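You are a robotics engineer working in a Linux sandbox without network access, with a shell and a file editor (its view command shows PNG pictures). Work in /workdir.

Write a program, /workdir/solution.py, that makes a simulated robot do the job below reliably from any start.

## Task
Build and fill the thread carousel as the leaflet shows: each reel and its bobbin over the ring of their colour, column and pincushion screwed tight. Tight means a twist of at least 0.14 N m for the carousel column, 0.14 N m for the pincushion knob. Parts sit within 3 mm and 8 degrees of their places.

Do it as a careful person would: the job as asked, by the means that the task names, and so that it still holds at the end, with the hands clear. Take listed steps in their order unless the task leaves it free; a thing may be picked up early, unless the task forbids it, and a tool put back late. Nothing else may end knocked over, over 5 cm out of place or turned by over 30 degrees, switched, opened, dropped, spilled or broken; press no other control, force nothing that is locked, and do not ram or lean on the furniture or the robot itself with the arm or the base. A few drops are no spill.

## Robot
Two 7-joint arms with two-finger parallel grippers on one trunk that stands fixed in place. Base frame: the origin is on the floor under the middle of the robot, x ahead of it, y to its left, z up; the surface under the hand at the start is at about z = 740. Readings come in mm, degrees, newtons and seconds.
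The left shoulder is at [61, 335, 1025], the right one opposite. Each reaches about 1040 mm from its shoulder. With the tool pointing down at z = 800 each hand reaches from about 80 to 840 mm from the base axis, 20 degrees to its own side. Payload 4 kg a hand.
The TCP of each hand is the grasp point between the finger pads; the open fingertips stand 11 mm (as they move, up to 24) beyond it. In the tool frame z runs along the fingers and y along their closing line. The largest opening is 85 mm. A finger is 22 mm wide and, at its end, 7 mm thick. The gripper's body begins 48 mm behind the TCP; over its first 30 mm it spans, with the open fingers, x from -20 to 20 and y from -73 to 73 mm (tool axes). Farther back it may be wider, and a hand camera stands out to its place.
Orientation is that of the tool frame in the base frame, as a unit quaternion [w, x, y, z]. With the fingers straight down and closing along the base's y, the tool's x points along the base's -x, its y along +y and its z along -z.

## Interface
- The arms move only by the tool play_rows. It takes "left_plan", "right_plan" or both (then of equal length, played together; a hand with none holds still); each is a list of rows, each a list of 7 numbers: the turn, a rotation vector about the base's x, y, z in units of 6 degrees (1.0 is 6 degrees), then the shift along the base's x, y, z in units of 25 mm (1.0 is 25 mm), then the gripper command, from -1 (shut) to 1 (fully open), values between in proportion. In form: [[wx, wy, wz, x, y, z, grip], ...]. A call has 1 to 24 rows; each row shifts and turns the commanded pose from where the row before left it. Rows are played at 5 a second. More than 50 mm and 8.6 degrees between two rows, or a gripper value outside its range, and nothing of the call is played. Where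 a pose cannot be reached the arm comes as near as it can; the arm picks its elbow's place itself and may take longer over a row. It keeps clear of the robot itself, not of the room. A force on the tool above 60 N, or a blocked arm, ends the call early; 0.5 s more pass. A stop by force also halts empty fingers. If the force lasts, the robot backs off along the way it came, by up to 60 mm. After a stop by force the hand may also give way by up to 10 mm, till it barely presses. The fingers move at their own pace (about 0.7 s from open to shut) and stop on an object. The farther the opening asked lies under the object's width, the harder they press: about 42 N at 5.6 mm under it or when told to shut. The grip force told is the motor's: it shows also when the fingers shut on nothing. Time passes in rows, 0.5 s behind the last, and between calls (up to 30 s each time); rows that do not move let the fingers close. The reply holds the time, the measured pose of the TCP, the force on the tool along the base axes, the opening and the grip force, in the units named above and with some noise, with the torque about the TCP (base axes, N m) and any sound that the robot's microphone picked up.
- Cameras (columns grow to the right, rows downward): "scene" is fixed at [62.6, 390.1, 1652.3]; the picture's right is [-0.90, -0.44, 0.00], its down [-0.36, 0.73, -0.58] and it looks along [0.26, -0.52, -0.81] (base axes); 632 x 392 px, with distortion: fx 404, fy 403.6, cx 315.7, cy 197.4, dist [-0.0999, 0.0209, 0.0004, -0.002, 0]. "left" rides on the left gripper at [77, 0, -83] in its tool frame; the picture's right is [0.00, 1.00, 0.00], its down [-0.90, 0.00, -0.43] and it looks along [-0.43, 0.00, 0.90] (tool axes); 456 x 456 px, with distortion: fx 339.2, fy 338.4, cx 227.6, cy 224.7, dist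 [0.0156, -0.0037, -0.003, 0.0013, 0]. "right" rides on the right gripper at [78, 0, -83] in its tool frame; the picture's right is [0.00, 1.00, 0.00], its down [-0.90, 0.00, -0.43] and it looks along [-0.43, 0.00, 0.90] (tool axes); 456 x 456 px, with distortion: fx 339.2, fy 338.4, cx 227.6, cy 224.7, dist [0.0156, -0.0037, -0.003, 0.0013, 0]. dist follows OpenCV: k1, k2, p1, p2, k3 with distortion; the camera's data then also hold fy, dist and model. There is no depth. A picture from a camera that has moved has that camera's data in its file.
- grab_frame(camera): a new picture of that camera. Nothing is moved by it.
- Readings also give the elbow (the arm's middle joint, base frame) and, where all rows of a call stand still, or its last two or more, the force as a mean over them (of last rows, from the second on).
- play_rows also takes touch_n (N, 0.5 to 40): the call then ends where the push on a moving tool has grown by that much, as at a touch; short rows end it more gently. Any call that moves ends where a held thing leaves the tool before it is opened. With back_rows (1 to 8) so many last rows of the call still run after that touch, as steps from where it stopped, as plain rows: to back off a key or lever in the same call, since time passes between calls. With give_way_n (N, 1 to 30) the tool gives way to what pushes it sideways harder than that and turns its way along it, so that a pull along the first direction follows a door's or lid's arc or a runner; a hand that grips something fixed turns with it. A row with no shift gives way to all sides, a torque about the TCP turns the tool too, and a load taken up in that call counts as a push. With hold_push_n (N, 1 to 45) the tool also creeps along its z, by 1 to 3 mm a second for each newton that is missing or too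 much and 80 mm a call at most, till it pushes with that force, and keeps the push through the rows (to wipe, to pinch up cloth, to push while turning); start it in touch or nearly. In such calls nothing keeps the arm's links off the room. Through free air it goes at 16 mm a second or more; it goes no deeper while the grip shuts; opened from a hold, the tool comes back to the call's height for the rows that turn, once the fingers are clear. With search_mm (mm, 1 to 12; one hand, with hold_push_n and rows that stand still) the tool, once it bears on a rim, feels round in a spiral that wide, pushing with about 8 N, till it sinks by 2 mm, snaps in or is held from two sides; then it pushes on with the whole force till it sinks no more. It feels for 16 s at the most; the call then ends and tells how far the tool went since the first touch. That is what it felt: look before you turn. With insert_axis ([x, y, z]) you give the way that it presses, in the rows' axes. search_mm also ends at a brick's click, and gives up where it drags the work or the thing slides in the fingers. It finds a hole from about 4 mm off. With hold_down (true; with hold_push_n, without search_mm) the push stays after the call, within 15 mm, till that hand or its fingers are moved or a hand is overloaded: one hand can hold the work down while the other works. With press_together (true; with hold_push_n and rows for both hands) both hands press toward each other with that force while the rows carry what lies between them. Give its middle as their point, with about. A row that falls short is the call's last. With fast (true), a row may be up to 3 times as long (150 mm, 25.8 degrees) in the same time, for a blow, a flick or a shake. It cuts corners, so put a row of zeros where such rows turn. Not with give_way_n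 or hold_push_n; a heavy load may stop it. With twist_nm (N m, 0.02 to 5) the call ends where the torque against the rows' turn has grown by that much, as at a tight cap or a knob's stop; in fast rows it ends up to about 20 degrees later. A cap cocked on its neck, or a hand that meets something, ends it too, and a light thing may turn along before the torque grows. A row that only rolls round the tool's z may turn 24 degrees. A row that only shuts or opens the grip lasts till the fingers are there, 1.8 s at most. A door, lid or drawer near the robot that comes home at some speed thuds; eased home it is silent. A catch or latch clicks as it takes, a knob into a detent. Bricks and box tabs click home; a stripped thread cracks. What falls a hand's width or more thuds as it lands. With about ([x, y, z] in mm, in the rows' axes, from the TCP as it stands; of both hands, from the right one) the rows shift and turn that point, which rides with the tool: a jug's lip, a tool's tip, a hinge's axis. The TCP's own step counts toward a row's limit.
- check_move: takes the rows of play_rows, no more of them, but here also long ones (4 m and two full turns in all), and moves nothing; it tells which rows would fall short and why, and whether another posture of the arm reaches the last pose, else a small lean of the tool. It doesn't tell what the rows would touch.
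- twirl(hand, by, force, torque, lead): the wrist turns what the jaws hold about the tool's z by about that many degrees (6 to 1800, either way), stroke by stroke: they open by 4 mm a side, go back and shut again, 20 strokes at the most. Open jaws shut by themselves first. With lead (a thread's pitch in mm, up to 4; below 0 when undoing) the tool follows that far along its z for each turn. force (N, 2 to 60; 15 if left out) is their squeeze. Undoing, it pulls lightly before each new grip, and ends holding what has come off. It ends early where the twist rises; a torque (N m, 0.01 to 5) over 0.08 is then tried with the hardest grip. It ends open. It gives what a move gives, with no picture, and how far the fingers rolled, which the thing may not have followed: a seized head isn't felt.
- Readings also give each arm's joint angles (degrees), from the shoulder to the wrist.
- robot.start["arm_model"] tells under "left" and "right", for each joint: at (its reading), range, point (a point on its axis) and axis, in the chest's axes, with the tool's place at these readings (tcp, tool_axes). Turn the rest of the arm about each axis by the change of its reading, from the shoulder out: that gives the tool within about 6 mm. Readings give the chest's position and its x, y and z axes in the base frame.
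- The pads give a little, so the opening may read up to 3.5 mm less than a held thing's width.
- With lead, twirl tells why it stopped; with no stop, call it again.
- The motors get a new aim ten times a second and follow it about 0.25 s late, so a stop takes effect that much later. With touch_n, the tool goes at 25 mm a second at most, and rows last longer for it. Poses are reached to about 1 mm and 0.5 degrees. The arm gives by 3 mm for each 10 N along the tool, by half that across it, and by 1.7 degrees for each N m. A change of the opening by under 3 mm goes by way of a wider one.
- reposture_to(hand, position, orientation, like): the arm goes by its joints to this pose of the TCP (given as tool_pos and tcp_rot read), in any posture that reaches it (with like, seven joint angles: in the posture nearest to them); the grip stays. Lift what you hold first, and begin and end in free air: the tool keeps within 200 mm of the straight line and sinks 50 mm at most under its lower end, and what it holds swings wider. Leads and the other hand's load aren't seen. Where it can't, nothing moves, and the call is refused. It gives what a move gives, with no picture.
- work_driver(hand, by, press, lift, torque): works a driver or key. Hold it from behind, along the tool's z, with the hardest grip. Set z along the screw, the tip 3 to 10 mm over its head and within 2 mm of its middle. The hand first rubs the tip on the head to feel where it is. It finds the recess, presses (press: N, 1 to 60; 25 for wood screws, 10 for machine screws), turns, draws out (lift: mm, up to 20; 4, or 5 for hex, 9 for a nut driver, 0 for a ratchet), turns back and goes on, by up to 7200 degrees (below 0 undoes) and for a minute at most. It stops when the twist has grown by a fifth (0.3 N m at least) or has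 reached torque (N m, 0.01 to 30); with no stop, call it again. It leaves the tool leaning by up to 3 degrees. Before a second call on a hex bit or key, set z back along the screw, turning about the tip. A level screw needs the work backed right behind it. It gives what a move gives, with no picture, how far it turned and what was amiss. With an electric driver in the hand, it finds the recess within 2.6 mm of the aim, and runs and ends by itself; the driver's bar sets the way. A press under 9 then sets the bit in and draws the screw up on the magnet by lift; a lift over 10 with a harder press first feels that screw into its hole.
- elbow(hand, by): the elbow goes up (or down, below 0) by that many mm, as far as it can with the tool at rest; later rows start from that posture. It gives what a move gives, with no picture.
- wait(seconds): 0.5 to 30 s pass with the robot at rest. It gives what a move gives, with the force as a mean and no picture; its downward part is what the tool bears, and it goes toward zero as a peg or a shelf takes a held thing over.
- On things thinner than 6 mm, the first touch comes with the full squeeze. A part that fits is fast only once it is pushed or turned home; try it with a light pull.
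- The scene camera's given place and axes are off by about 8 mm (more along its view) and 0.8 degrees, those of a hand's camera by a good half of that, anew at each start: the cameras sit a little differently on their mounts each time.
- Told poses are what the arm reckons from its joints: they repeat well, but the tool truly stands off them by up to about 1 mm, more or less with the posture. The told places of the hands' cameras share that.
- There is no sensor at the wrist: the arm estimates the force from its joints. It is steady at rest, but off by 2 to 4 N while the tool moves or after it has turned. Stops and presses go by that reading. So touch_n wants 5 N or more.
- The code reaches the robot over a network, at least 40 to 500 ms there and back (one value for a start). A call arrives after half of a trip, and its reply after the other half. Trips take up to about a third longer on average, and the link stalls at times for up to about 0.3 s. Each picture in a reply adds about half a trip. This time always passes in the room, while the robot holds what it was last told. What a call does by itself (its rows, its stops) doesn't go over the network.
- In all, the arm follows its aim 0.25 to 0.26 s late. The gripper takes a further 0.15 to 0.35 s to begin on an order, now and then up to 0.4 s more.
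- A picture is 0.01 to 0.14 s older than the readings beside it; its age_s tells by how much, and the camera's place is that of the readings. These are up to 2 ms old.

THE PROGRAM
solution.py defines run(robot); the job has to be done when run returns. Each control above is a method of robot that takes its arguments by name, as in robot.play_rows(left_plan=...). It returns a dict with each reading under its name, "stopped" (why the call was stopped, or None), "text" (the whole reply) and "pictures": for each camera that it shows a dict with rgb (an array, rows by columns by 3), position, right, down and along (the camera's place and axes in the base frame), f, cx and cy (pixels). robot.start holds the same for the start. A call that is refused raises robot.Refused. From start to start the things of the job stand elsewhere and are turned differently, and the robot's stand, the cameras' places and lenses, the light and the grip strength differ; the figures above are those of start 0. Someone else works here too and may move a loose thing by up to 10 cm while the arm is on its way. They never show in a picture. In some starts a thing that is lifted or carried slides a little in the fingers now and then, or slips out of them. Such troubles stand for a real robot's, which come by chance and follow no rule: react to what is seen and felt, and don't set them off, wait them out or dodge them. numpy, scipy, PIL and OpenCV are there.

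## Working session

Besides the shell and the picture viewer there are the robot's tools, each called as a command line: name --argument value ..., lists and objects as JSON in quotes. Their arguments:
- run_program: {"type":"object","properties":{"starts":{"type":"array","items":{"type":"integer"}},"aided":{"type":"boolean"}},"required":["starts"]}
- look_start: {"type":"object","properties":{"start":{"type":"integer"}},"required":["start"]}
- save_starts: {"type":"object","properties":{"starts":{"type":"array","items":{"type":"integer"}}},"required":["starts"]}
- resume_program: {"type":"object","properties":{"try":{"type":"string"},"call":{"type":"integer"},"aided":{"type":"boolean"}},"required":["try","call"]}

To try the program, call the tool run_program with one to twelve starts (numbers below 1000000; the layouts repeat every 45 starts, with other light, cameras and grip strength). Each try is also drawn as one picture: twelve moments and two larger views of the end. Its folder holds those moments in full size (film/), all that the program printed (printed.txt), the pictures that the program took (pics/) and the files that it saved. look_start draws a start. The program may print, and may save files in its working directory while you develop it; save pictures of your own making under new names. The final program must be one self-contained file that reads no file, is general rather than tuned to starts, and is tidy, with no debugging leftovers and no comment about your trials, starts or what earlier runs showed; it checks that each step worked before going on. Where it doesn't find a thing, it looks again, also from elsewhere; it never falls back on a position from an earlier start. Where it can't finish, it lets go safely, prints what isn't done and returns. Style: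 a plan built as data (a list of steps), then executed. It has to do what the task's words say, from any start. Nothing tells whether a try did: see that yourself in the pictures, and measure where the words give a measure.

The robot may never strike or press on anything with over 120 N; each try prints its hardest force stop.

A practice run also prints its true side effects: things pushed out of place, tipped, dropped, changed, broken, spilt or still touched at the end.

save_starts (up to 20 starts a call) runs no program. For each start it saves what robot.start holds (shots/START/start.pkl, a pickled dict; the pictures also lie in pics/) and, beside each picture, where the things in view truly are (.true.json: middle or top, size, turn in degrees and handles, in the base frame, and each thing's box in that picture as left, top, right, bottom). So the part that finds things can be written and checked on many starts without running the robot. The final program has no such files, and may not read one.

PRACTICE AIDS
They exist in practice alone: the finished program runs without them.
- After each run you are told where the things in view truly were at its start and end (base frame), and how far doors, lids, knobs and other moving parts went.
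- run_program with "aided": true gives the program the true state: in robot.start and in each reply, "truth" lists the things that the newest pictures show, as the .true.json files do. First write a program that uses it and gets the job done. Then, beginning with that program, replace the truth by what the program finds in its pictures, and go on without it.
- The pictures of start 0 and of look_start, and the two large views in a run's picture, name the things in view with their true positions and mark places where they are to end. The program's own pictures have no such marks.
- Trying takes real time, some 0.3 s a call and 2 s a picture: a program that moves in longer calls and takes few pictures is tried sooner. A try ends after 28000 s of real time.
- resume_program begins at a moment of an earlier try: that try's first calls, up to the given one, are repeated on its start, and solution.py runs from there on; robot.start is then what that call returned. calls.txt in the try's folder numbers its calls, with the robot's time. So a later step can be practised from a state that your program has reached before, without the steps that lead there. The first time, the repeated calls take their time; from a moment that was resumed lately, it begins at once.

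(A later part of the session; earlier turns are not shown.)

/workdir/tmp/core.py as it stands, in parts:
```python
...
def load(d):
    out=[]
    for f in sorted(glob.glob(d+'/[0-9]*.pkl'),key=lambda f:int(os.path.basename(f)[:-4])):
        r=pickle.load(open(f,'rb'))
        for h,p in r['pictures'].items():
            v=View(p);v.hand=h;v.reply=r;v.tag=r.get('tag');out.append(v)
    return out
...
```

```bash
cd /workdir; cat tmp/tier.py; echo ------; cat tmp/pad.py; echo ------; cat tmp/mo.py; ls runs; ls runs/008_start0 runs/008_start0/pics | head -150
```

```text
import sys; sys.path.insert(0,'/workdir/tmp')
from core import *
COL={'red':(200,50,50),'green':(50,130,70),'blue':(60,90,180),'yellow':(235,200,60)}
def rings(v,T):
    # blob centres of the four rings -> rough pose
    hsv=cv2.cvtColor(v.p['rgb'],cv2.COLOR_RGB2HSV).astype(int); h=hsv[...,0]*2; s=hsv[...,1]
    P=v.onplane(np.stack(np.meshgrid(np.arange(456),np.arange(456)),-1).reshape(-1,2),763).reshape(456,456,3)
    near=np.linalg.norm(P[...,:2]-T[:2],axis=-1)<88
    m=near&(s>120)&((h<12)|(h>345)); return P[m].mean(0)
def circ(dims):
    Rr,ro,ri,rh,zt,R,zh,Rh,hh=dims; C=[]
    for k in range(4):
        c=Rr*np.array([np.cos(k*np.pi/2),np.sin(k*np.pi/2)])
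        C+=[(c,ro,zt),(c,ri,zt)]
    return C
def pts(dims):
    P=[];T=[]
    for c,r,z in circ(dims):
        a=np.linspace(0,2*np.pi,40,endpoint=False); P.append(np.c_[c[0]+r*np.cos(a),c[1]+r*np.sin(a),0*a+z]);T.append(np.c_[-np.sin(a),np.cos(a),0*a])
    return np.concatenate(P),np.concatenate(T)
def pnp(v,dims,R,t):
    P,T=pts(dims); x=np.zeros(6)
    def uvn(x):
        v.fix(x); uv=v.project(P@R.T+t); d=unit(v.project((P+.01*T)@R.T+t)-uv); return uv,np.c_[-d[:,1],d[:,0]]
    uv,n=uvn(x); ok=v.clear(uv); s,sc=shift(v,uv[ok],n[ok],22); tg=uv+s
    x=least_squares(lambda x:np.r_[(uvn(x)[0]-tg).ravel(),x[3:]*30],x).x
    for k in (6,4,3,2,2):
        uv,n=uvn(x); d,w=v.edge(uv,n,k); tg=uv+d[:,None]*n; w=w*v.clear(uv)
        x=least_squares(lambda x:np.r_[w*((uvn(x)[0]-tg)*n).sum(1),x[3:]*.3],x,loss='cauchy',f_scale=.2*k).x
    v.obs=(tg,n,w); v.x=x; return x
def run(d,T,dims):
    V=load(d); out={}
    red=rings(V[0],np.array(T)); yaw=np.degrees(np.arctan2(*(red-T)[1::-1])); 
    yaw=round((yaw-T[3])/90)*90+T[3] if False else yaw
    return V
if __name__=='__main__':
  res={}
  for d,T,yaw in (('runs/009_start90',(291,152,749),22),('runs/009_start87',(356,129,749),-99)):
    V=load(d); dims=np.array([62,20,12,3.3,14,82,30,15,5.5]); R=turn([0,0,yaw]); t=np.array(T,float)
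    for v in V: pnp(v,dims,R,t)
    for h in ('right','left'):
        W=[v for v in V if v.hand==h and v.tag=='cal']
        def f(y,sp=.3,sr=.04):
            dm=dims.copy(); dm[:3]+=y[12:15]; P,_=pts(dm); Rt=turn(y[9:12])@R; r=[]
            for i,v in enumerate(W):
                v.fix(y[:6]+y[15+6*i:21+6*i]); tg,n,w=v.obs; r.append(w*((v.project(P@Rt.T+t+y[6:9])-tg)*n).sum(1)/.6)
            return np.r_[np.concatenate(r),y[15:]/np.tile([sp]*3+[sr]*3,len(W)),y[9:11]*30]
        r=least_squares(f,np.zeros(15+6*len(W)),loss='soft_l1',f_scale=1); y=r.x; sd=np.sqrt(np.diag(np.linalg.inv(r.jac.T@r.jac)))
        print(d,h,'cam',y[:6],'sd',sd[:6],'\n tier',y[6:12],sd[6:9],'dims',y[12:15],sd[12:15],'rms',np.median(abs(r.fun))*.6); print(y[15:].reshape(-1,6).T)
        res[d,h]=y[:6]
    for v in V:
        if v.tag=='small':
            v.fix(v.x); hub=t+[0,0,14]; true=v.c+v.R@np.array([0,33.5+0,108.]); l=v.reply['last']
            told=v.c0+v.R0@np.array([0,33.5,108.])
            if 'base' not in res or res['base'][0]!=d: res['base']=(d,true,told,np.array(l['left_tool_pos']))
            print('true',true-res['base'][1],'toldcam',told-res['base'][2],'tcp',l['left_tool_pos']-res['base'][3])
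  pickle.dump(res,open('tmp/tiercal.pkl','wb'))
------
import sys; sys.path.insert(0,'/workdir/tmp')
from geo import *
from scipy.spatial.transform import Rotation as Rot
from scipy.optimize import least_squares
np.set_printoptions(suppress=True,linewidth=170,precision=2)
def R_of(q): return Rot.from_quat([q[1],q[2],q[3],q[0]]).as_matrix()
C0=np.array([77.4,0,-83.]); A0=np.array([[0,1,0],[-0.9025,0,-0.4307],[-0.4307,0,0.9025]]).T
def cam(p,x):
    A=A0@Rot.from_rotvec(x[3:6],degrees=True).as_matrix()
    q=dict(p); q['position']=C0+A0@x[:3]; q['right'],q['down'],q['along']=A.T; return q
def lines(g):
    w,yi,yo,zt,zb,wb=g
    L=[]
    for s in (1,-1):
        L+=[((w,s*yo,zt-3),(w,s*yo,zb+3)),((w,s*(yi+1.5),zt),(w,s*(yo-1),zt)),((w-3,s*yi,zt),(-wb+3,s*yi,zt)),((-wb,s*yi,zt-3),(-wb,s*yi,zb+3)),((w-2,s*yi,zb),(-wb+2,s*yi,zb)),((w,s*(yi+2),zb),(w,s*(yo-1),zb))]
    return np.array(L,float)
def field(pics):
    J=0
    for p in pics:
        f=p['rgb'].astype('f')
        gx=cv2.Scharr(f,-1,1,0)/32; gy=cv2.Scharr(f,-1,0,1)/32
        a,b,c=(gx*gx).sum(2),(gy*gy).sum(2),(gx*gy).sum(2)
        J=J+np.dstack([a-b,2*c])/(a+b+60)[...,None]
    return J/len(pics)
def pts(p,x,g,n=12):
    L=lines(g); t=np.linspace(0,1,n)[None,:,None]
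    P=L[:,:1]*(1-t)+L[:,1:]*t; q=cam(p,x); uv,_=proj(q,P); u2,_=proj(q,P+0.01*(L[:,1:]-L[:,:1]))
    d=u2-uv; d/=np.linalg.norm(d,axis=-1,keepdims=True)
    return uv.reshape(-1,2),np.stack([-d[...,1],d[...,0]],-1).reshape(-1,2)
def samp(im,uv): return cv2.remap(im,uv[...,0].astype('f'),uv[...,1].astype('f'),cv2.INTER_LINEAR,borderMode=cv2.BORDER_CONSTANT)
def coarse(pics,g):
    J=cv2.GaussianBlur(field(pics),(0,0),1.2); best=(-1,)
    S=np.stack(np.meshgrid(np.arange(-44,45,2),np.arange(-44,45,2)),-1).reshape(-1,1,2)
    for dz in np.arange(-12,13,1.5):
      for dx in (-8,-4,0,4,8):
        x=np.array([dx,0,dz,0,0,0.]); uv,n=pts(pics[0],x,g,5)
        sc=(samp(J,uv+S)*np.c_[n[:,0]**2-n[:,1]**2,2*n[:,0]*n[:,1]]).sum((1,2))/len(uv)
        k=sc.argmax()
        if sc[k]>best[0]: best=(sc[k],x,S[k,0],uv)
    _,x,s,uv=best
    return least_squares(lambda x:np.r_[(pts(pics[0],x,g,5)[0]-uv-s).ravel(),x[3:]*20],x).x,best[0]
def measure(pics,uv,n,k):
    o=np.arange(-k-1,k+1.01,0.25); t=np.c_[-n[:,1],n[:,0]]; G=0
    for p in pics:
        f=p['rgb'].astype('f')
        prof=np.mean([samp(f,(uv+a*t)[:,None]+o[None,:,None]*n[:,None]) for a in (-1.5,0,1.5)],0)
        d=np.linalg.norm(prof[:,6:]-prof[:,:-6],axis=-1)/1.5; G=G+d/np.maximum(d.max(1,keepdims=True),12)
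    G=G/len(pics); o=o[3:-3]; i=G[:,1:-1].argmax(1)+1; r=np.arange(len(i))
    W=np.clip(G-0.6*G[r,i][:,None],0,None)*(abs(o[None]-o[i][:,None])<1.8)
    return (W*o).sum(1)/(W.sum(1)+1e-9),G[r,i]*(G[r,i]>=G[r,i-1])*(G[r,i]>=G[r,i+1])
G0=np.array([11,42.65,50.1,11,-26.5,11])
def calib(pics,g=G0,x=None):
    sc=0
    if x is None: x,sc=coarse(pics,g)
    for k in (4,3,2,2):
        uv,n=pts(pics[0],x,g); d,w=measure(pics,uv,n,k); tgt=uv+d[:,None]*n
        f=lambda x:np.r_[w*((pts(pics[0],x,g)[0]-tgt)*n).sum(1),x[3:]*0.5]
        x=least_squares(f,x,loss='cauchy',f_scale=0.15*k).x
    return x,sc,((pts(pics[0],x,g)[0]-tgt)*n).sum(1),w,tgt,n
if __name__=='__main__':
    sets=[(s,h,[p for p in load(f'runs/006_start{s}') if p['hand']==h]) for s in range(45,57) for h in ('left','right')]
    P=load('runs/008_start0'); sets+=[(0,'right',P[:9]),(0,'left',P[9:18])]
    for s,h,pics in sets:
        x,sc,r,w,_,_=calib(pics); print(s,h,round(sc,2),x,np.median(r.reshape(12,-1),1))
    p=P[0]; l=p['reply']['last']; R=R_of(l['right_tcp_rot']); print(R.T@(p['position']-l['right_tool_pos']),R.T@p['along'],R.T@p['right'])
    for h,pp in(('right',P[:9]),('left',P[9:18])):
        print(np.mean([R_of(p['reply']['last'][h+'_tcp_rot']).T@(p['position']-p['reply']['last'][h+'_tool_pos']) for p in pp],0),np.mean([R_of(p['reply']['last'][h+'_tcp_rot']).T@p['along'] for p in pp],0)*100)
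------
import sys,cv2,numpy as np
# usage: mo.py out cols scale rot files...
out,cols,sc,rot=sys.argv[1],int(sys.argv[2]),float(sys.argv[3]),int(sys.argv[4])
ims=[]
for f in sys.argv[5:]:
    im=cv2.imread(f)
    if rot: im=im[::-1,::-1].copy()
    im=cv2.resize(im,None,fx=sc,fy=sc,interpolation=cv2.INTER_CUBIC if sc>=1 else cv2.INTER_AREA)
    cv2.putText(im,f.split('/')[-1][:-4],(3,14),0,0.45,(0,255,255),1)
    ims.append(im)
H=max(i.shape[0] for i in ims);W=max(i.shape[1] for i in ims)
ims=[cv2.copyMakeBorder(i,0,H-i.shape[0],0,W-i.shape[1],0) for i in ims]
while len(ims)%cols: ims.append(np.zeros_like(ims[0]))
cv2.imwrite(out,np.vstack([np.hstack(ims[i:i+cols]) for i in range(0,len(ims),cols)]))
002_start1
005_start0
006_start45
006_start46
006_start47
006_start48
006_start49
006_start50
006_start51
006_start52
006_start53
006_start54
006_start55
006_start56
007_start0
008_start0
009_start87
009_start90
runs/008_start0:
1.pkl
10.pkl
11.pkl
12.pkl
13.pkl
14.pkl
15.pkl
16.pkl
17.pkl
18.pkl
19.pkl
2.pkl
20.pkl
21.pkl
22.pkl
23.pkl
24.pkl
25.pkl
26.pkl
27.pkl
28.pkl
29.pkl
3.pkl
30.pkl
31.pkl
32.pkl
33.pkl
34.pkl
35.pkl
36.pkl
37.pkl
38.pkl
39.pkl
4.pkl
40.pkl
41.pkl
5.pkl
6.pkl
7.pkl
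8.pkl
9.pkl
calls.txt
film
film.png
log.txt
pics
printed.txt
solution.py

runs/008_start0/pics:
000_left.json
000_left.png
000_right.json
000_right.png
000_scene.json
000_scene.png
006_right.json
006_right.png
008_right.json
008_right.png
011_right.json
011_right.png
014_right.json
014_right.png
016_right.json
016_right.png
019_right.json
019_right.png
021_right.json
021_right.png
024_right.json
024_right.png
028_right.json
028_right.png
032_left.json
032_left.png
034_left.json
034_left.png
036_left.json
036_left.png
039_left.json
039_left.png
041_left.json
041_left.png
044_left.json
044_left.png
046_left.json
046_left.png
049_left.json
049_left.png
053_left.json
053_left.png
057_right.json
057_right.png
059_right.json
059_right.png
063_right.json
063_right.png
066_right.json
066_right.png
070_right.json
070_right.png
072_right.json
072_right.png
076_right.json
076_right.png
078_right.json
078_right.png
082_right.json
082_right.png
084_right.json
084_right.png
089_left.json
089_left.png
091_left.json
091_left.png
095_left.json
095_left.png
097_left.json
097_left.png
101_left.json
101_left.png
103_left.json
103_left.png
111_left.json
111_left.png
113_left.json
113_left.png
115_left.json
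115_left.png
117_left.json
117_left.png
120_left.json
120_left.png
122_left.json
122_left.png
124_left.json
124_left.png
```

View /workdir/start0/pics/000_scene.png

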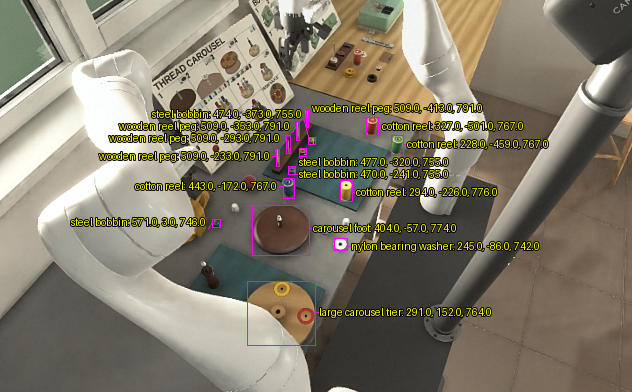

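```bash
cd /workdir; cat tmp/e3.py | head -60; cat shots/0/pics/*scene*.true.json | head -c 5000; python3 tmp/mo.py tmp/a.png 4 1 0 runs/008_start0/pics/0{57,59,63,66,70,72,76,78}_right.png runs/008_start0/pics/08{2,4}_right.png runs/008_start0/pics/{089,091,095,097,101,103}_left.png
```

```text
def run(robot):
    L=H(robot,'left');R=H(robot,'right')
    R.home([450,-300,1000]);L.home([450,300,1000])
    for hand,c in ((R,(600,-330)),(L,(480,150))):
        for az in (0,-60,-120,60,120):
            hand.move([c[0],c[1],960],az,(0,0),still=1);hand.grab('cal')
        hand.move([c[0]-80,c[1]+60,1010],30,(0,0),still=1);hand.grab('cal')
        hand.move([c[0]-60,c[1],940],0,lean_to(0,25),still=1);hand.grab('cal')
        hand.move([c[0]-40,c[1]-50,940],-90,lean_to(90,20),still=1);hand.grab('cal')
        hand.move([c[0]-40,c[1]+50,940],90,lean_to(-90,20),still=1);hand.grab('cal')
        hand.move([450,300*(1 if hand is L else -1),1000],0,(0,0))
    R.look([327,-501,780],0,0,170,'reel'); R.look([327,-501,770],0,-40,160,'reel')
    R.move(R.p+[0,0,100],0,(0,0))
    R.look([474,-373,760],-120,0,150,'bobbin');R.look([474,-373,760],-120,-30,150,'bobbin')
    R.move(R.p+[0,0,100],-120,(0,0))
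    R.look([245,-86,745],0,0,150,'washer');R.look([280,-120,750],0,-35,170,'thimble')
    R.move(R.p+[0,0,150],0,(0,0))
    R.look([404,-57,790],-60,0,190,'foot');R.look([404,-57,780],-60,-45,200,'foot')
    R.move(R.p+[0,0,150],-60,(0,0))
    R.look([555,-145,755],90,0,200,'knob');R.look([555,-145,755],90,-35,190,'knob')
    R.move(R.p+[0,0,150],90,(0,0))
    R.move([450,-350,1000],0,(0,0))
    L.look([291,152,770],0,0,220,'large');L.look([291,152,770],60,-45,200,'large')
    L.move(L.p+[0,0,200],60,(0,0))
    L.look([523,255,770],90,0,170,'small');L.look([523,255,770],90,-40,170,'small')
    L.move(L.p+[0,0,200],90,(0,0))
    L.look([478,160,830],130,0,220,'column');L.look([478,160,820],130,-50,200,'column')
    L.move(L.p+[0,0,200],130,(0,0))
    L.move([450,450,900],0,(0,0))
    for i in range(3): L.move(n=1)
    for g in (60,40,30,20,10,0,85):
        L.grip(g); L.grab(f'grip{g}')
    for g in (85,60,40,30,20,10,0):
        L.grip(g); L.move([450,450,780]); L.move([450,450,740],touch_n=6); L.last=robot.wait(seconds=0.5); L.rep('wait');L.move(L.p+[0,0,5]);L.move([450,450,790])
{"time_s": 0.0, "things": [{"name": "carousel foot", "centre": [404.0, -57.0, 774.0], "size": [150.0, 150.0, 68.0], "yaw": -179.0, "tilt": 0, "foot_top_z": [740.0, 808.0], "box": [252, 205, 309, 255]}, {"name": "nylon bearing washer", "centre": [245.0, -86.0, 742.0], "size": [32.0, 32.0, 5.0], "yaw": 61.0, "tilt": 0, "foot_top_z": [740.0, 745.0], "box": [334, 238, 347, 250]}, {"name": "large carousel tier", "centre": [291.0, 152.0, 764.0], "size": [164.0, 164.0, 30.0], "yaw": 22.0, "tilt": 0, "foot_top_z": [749.0, 779.0], "box": [247, 281, 315, 345]}, {"name": "small carousel tier", "centre": [523.0, 255.0, 765.0], "size": [88.0, 88.0, 32.0], "yaw": 169.0, "tilt": 12, "foot_top_z": [738.0, 791.0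]}, {"name": "wooden reel peg", "centre": [509.0, -233.0, 791.0], "size": [6.0, 6.0, 84.0], "yaw": -90.0, "tilt": 0, "foot_top_z": [749.0, 833.0], "box": [276, 149, 279, 166]}, {"name": "cotton reel", "centre": [327.0, -501.0, 767.0], "size": [30.0, 30.0, 54.0], "yaw": -86.0, "tilt": 0, "foot_top_z": [740.0, 794.0], "box": [366, 117, 378, 135]}, {"name": "steel bobbin", "centre": [477.0, -320.0, 755.0], "size": [20.0, 20.0, 12.0], "yaw": 92.0, "tilt": 0, "foot_top_z": [749.0, 760.0], "box": [299, 148, 306, 156]}, {"name": "wooden reel peg", "centre": [509.0, -293.0, 791.0], "size": [6.0, 6.0, 84.0], "yaw": -90.0, "tilt": 0, "foot_top_z": [749.0, 833.0], "box": [286, 135, 290, 153]}, {"name": "cotton reel", "centre": [294.0, -226.0, 776.0], "size": [30.0, 30.0, 54.0], "yaw": 126.0, "tilt": 0, "foot_top_z": [749.0, 803.0], "box": [340, 180, 352, 201]}, {"name": "steel bobbin", "centre": [474.0, -373.0, 755.0], "size": [20.0, 20.0, 12.0], "yaw": -62.0, "tilt": 0, "foot_top_z": [749.0, 760.0], "box": [308, 137, 315, 144]}, {"name": "wooden reel peg", "centre": [509.0, -353.0, 791.0], "size": [6.0, 6.0, 84.0], "yaw": -90.0, "tilt": 0, "foot_top_z": [749.0, 833.0], "box": [296, 122, 299, 140]}, {"name": "cotton reel", "centre": [228.0, -459.0, 767.0], "size": [30.0, 30.0, 54.0], "yaw": 48.0, "tilt": 0, "foot_top_z": [740.0, 794.0], "box": [391, 135, 403, 155]}, {"name": "steel bobbin", "centre": [571.0, 3.0, 746.0], "size": [20.0, 20.0, 12.0], "yaw": -107.0, "tilt": 0, "foot_top_z": [740.0, 751.0], "box": [212, 219, 220, 227]}, {"name": "wooden reel peg", "centre": [509.0, -413.0, 791.0], "size": [6.0, 6.0, 84.0], "yaw": -90.0, "tilt": 0, "foot_top_z": [749.0, 833.0], "box": [306, 110, 308, 127]}, {"name": "cotton reel", "centre": [443.0, -172.0, 767.0], "size": [30.0, 30.0, 54.0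], "yaw": 51.0, "tilt": 0, "foot_top_z": [740.0, 794.0], "box": [283, 178, 294, 198]}, {"name": "steel bobbin", "centre": [470.0, -241.0, 755.0], "size": [20.0, 20.0, 12.0], "yaw": -88.0, "tilt": 0, "foot_top_z": [749.0, 760.0], "box": [288, 166, 295, 174]}]}
```

View /workdir/tmp/a.png

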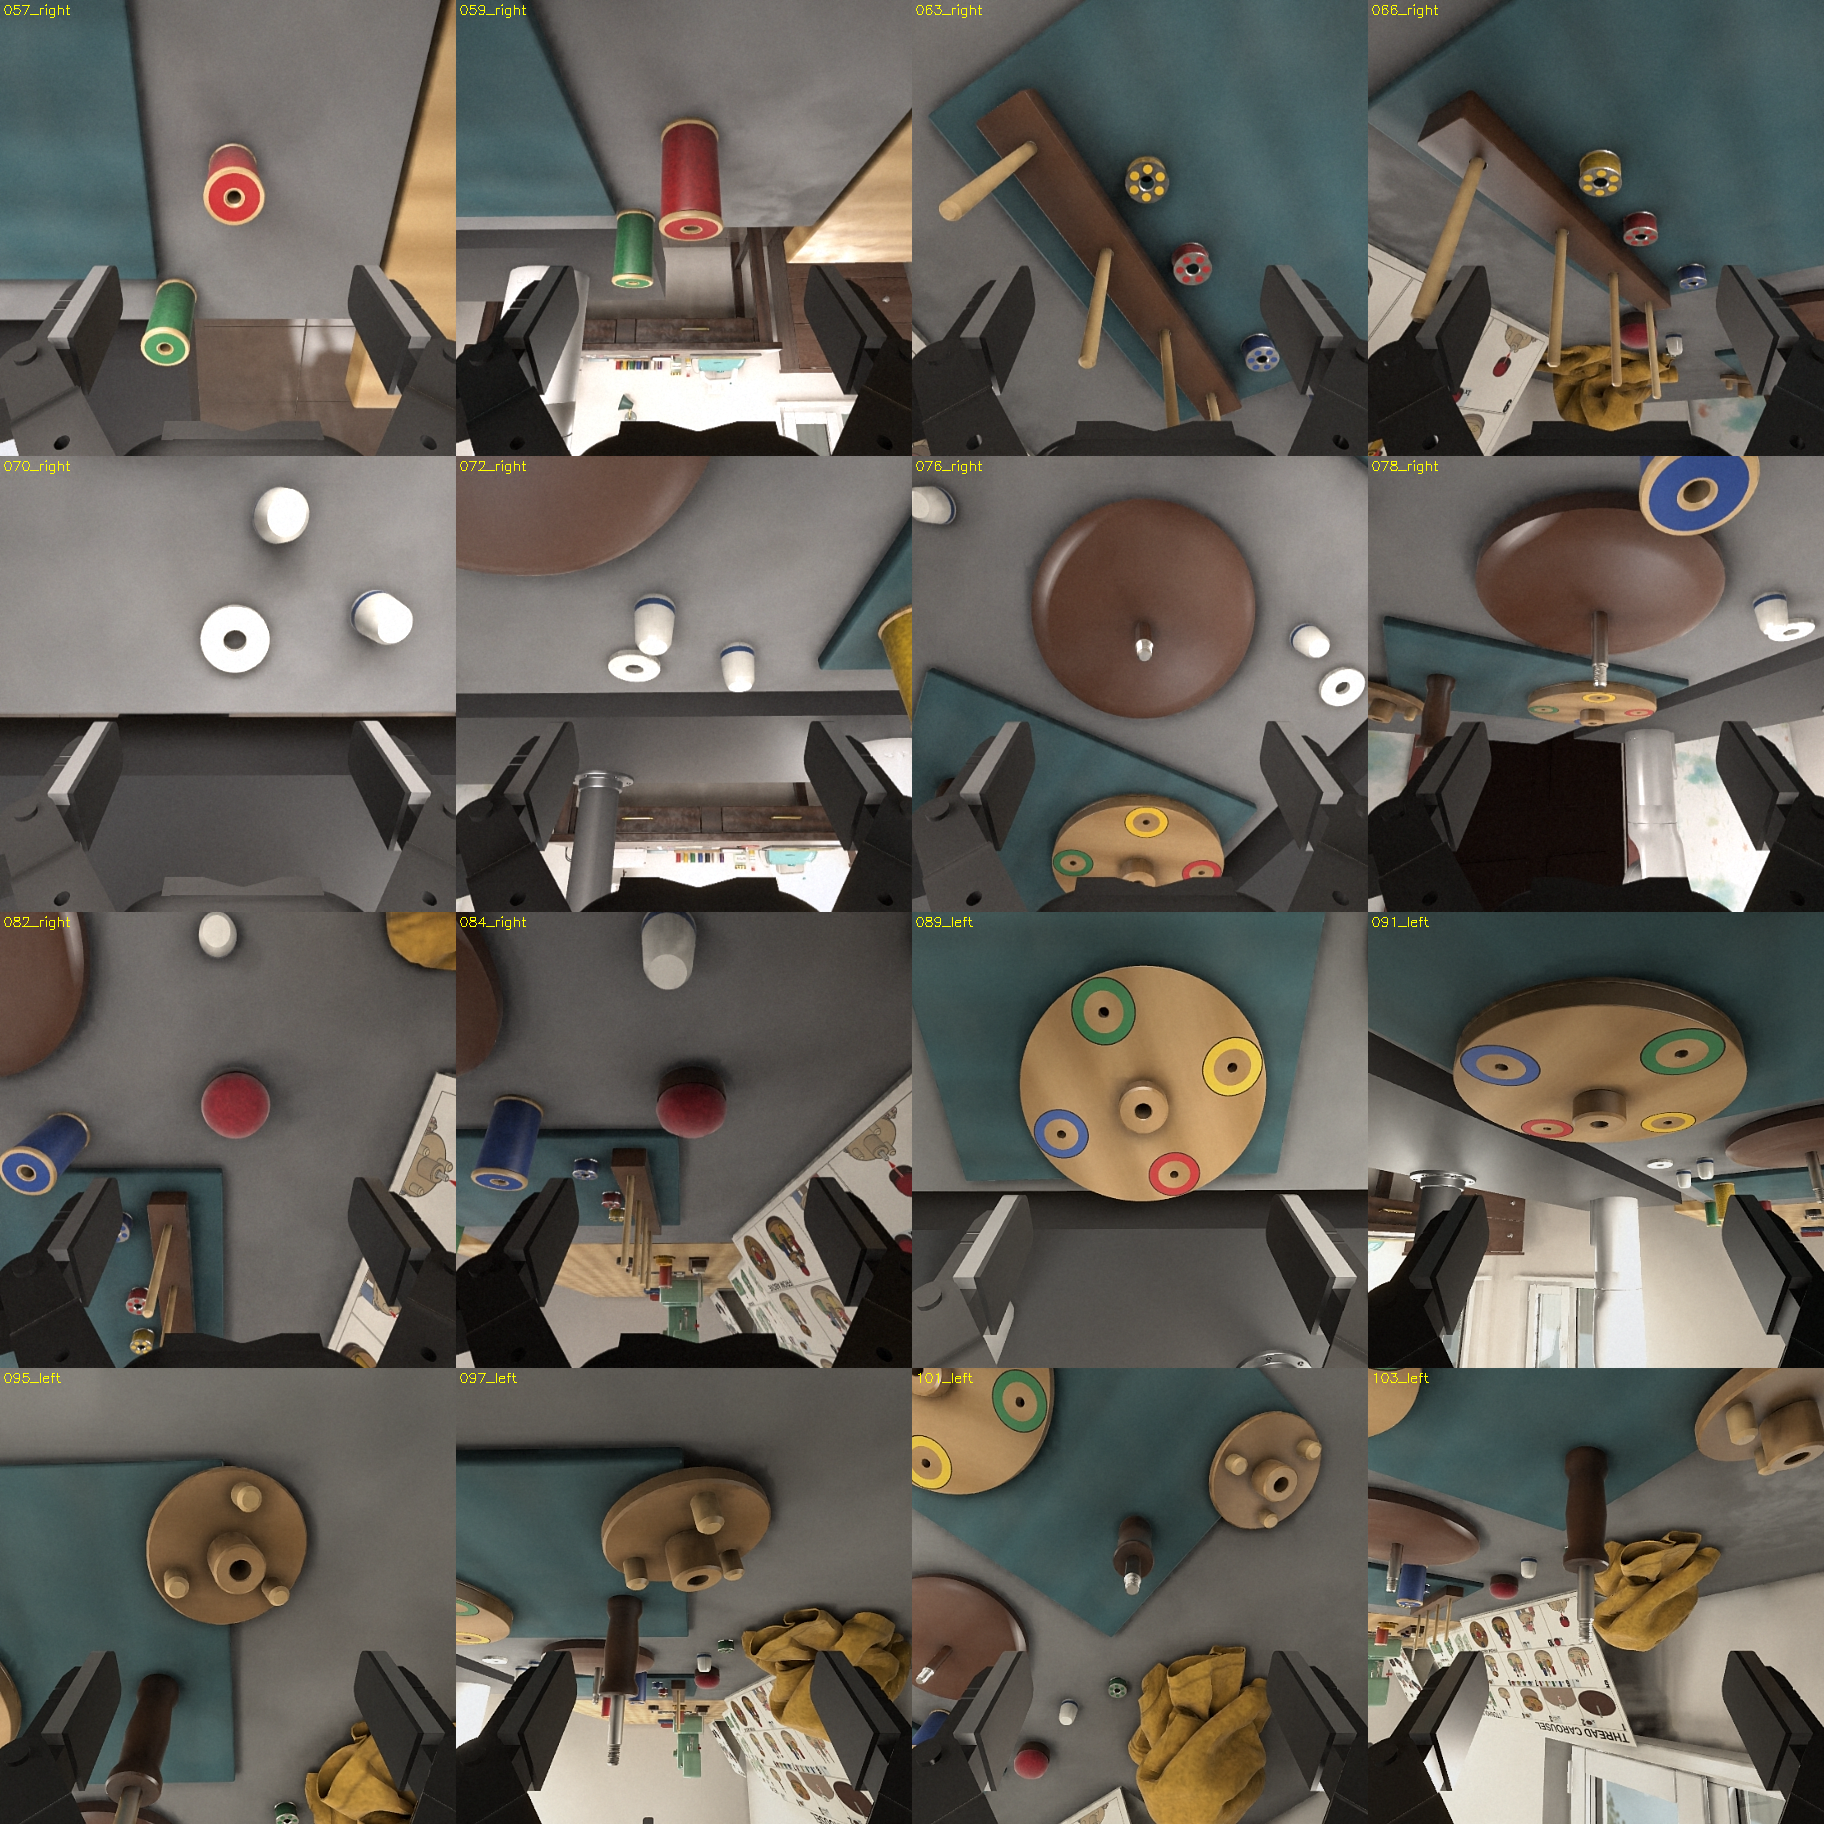

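```bash
cd /workdir; cat > tmp/v1.py <<'E'
from core import *
V=load('runs/009_start90'); W=[v for v in V if v.hand=='right' and v.tag=='cal']
im=np.mean([v.rgb/v.rgb[300:380,20:120].mean()*50 for v in W],0)
im=(np.clip(im/180,0,1)**0.6*255).astype(np.uint8)[:,:,::-1]
a=cv2.resize(im[240:420,20:150],None,fx=6,fy=6,interpolation=cv2.INTER_CUBIC)
b=cv2.resize(im[240:420,320:450],None,fx=6,fy=6,interpolation=cv2.INTER_CUBIC)
cv2.imwrite('tmp/a.png',np.hstack([a,b]))
E
PYTHONPATH=tmp python3 tmp/v1.py
```

```text
Traceback (most recent call last):
  File "/workdir/tmp/v1.py", line 1, in <module>
    from core import *
  File "/workdir/tmp/core.py", line 1, in <module>
    import numpy as np, cv2, pickle, glob, os
ModuleNotFoundError: No module named 'cv2'
```

View /workdir/tmp/a.png

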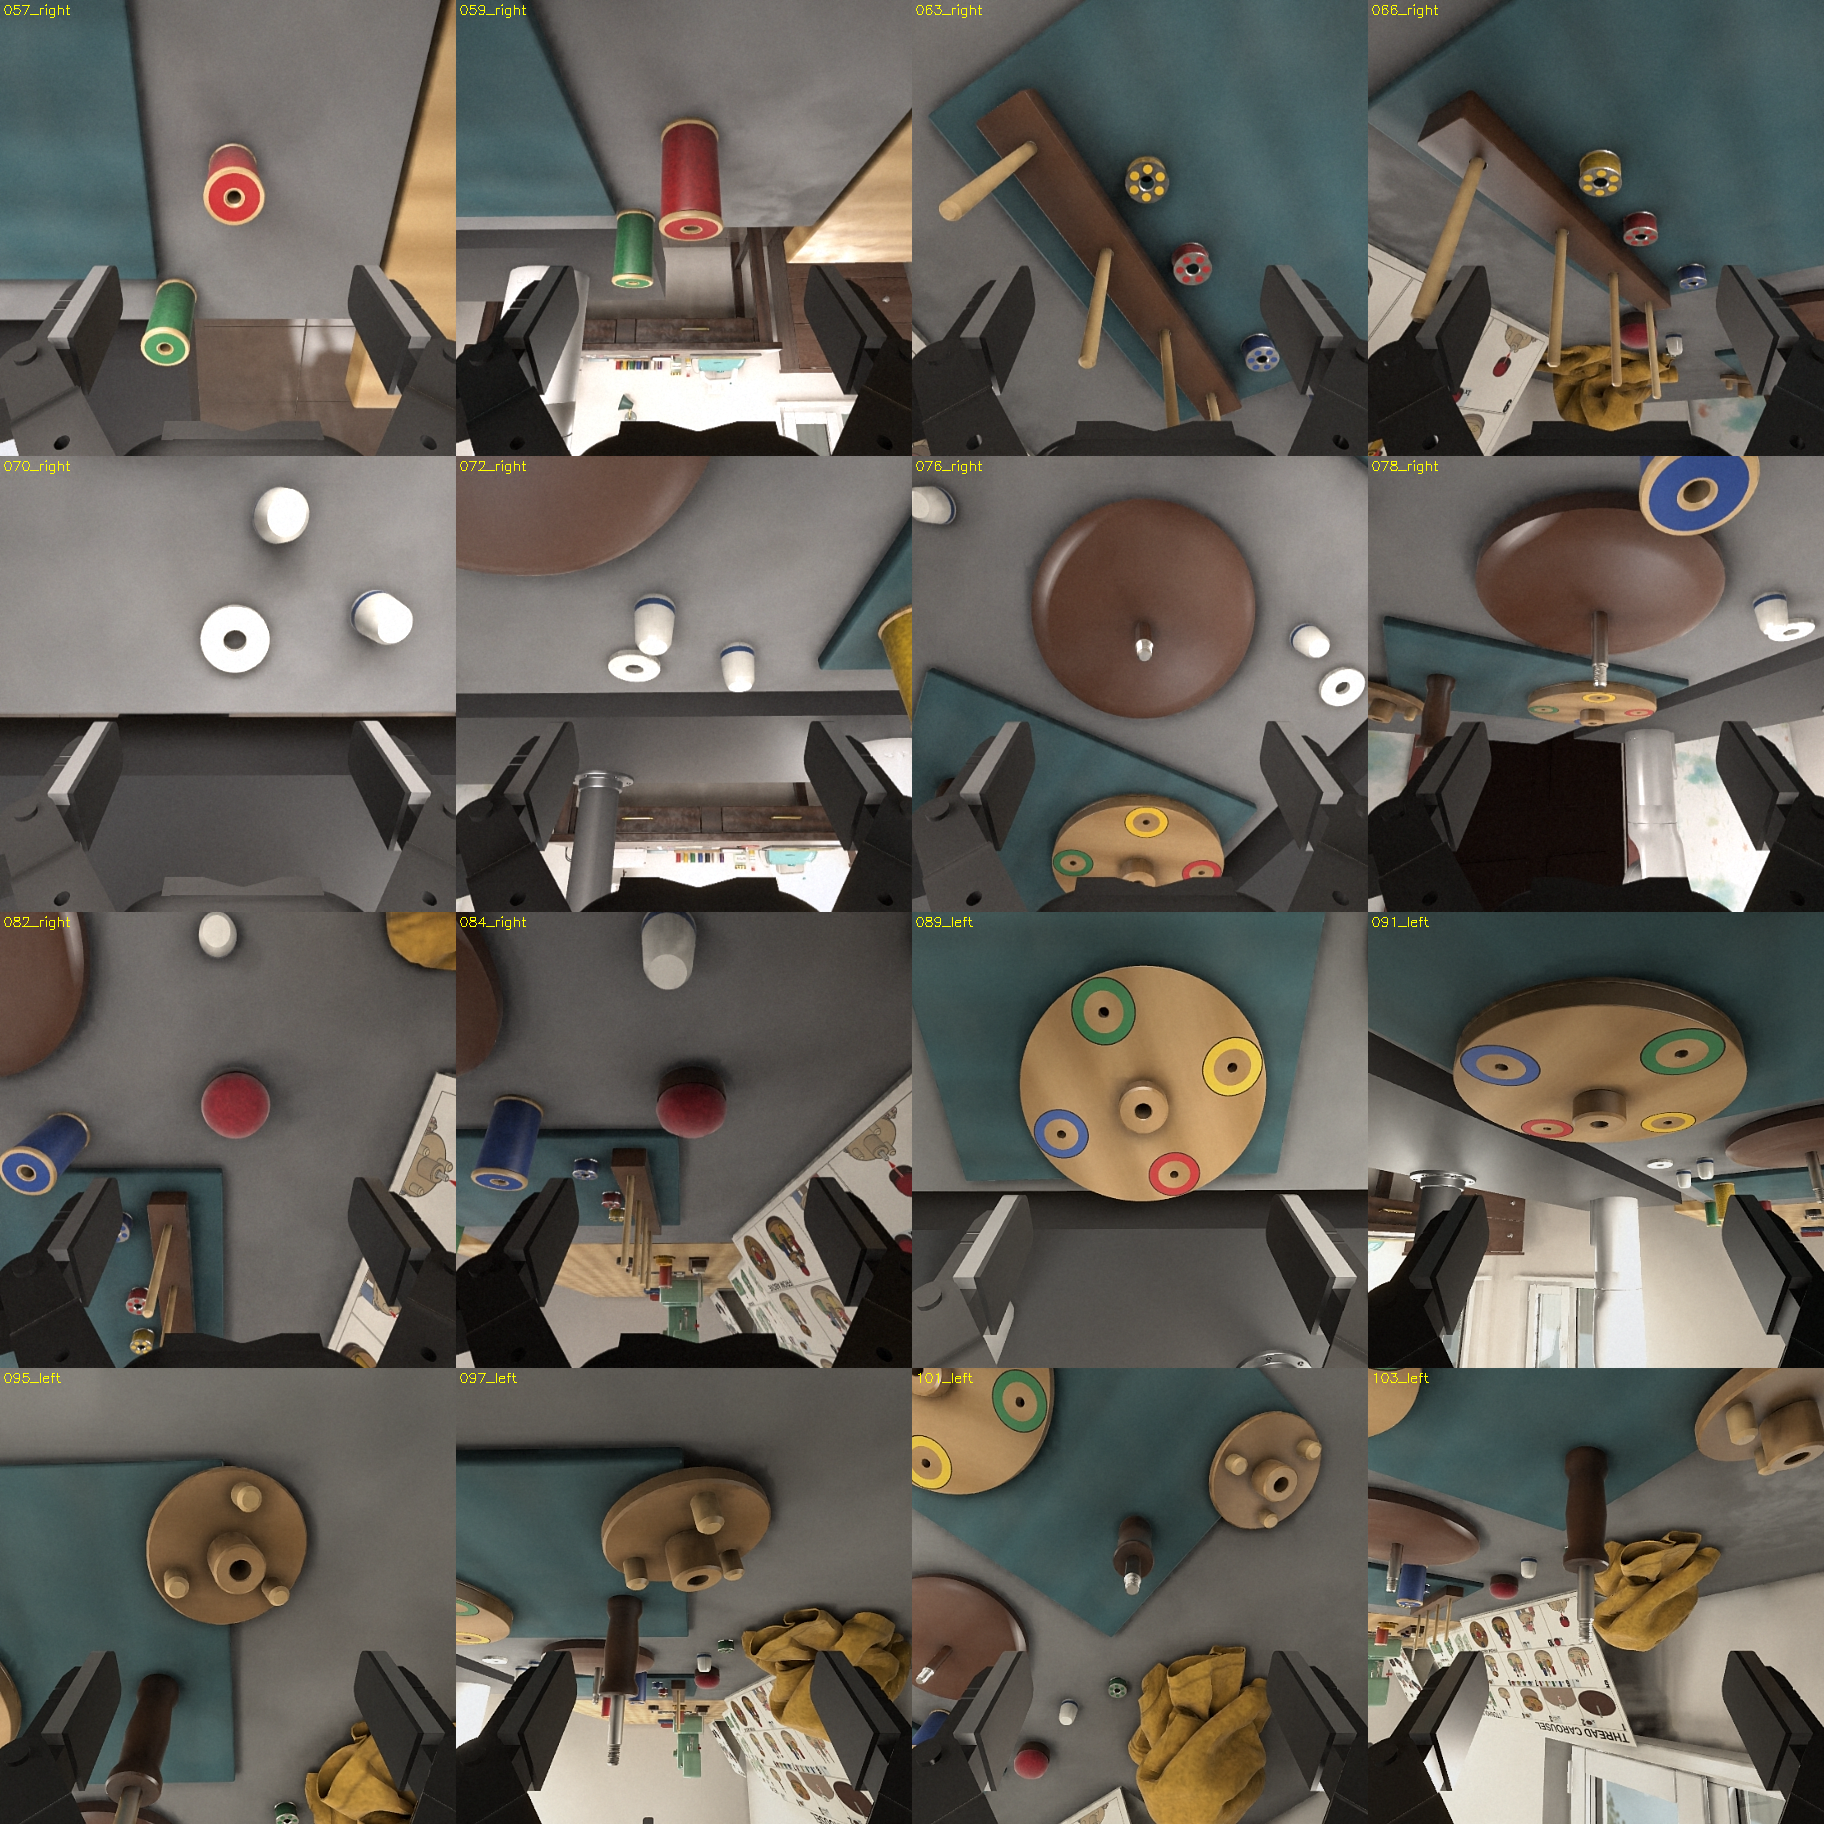

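```bash
cd /workdir; rm -f tmp/a.png; python3 tmp/v1.py
```

```text
(no output)
```

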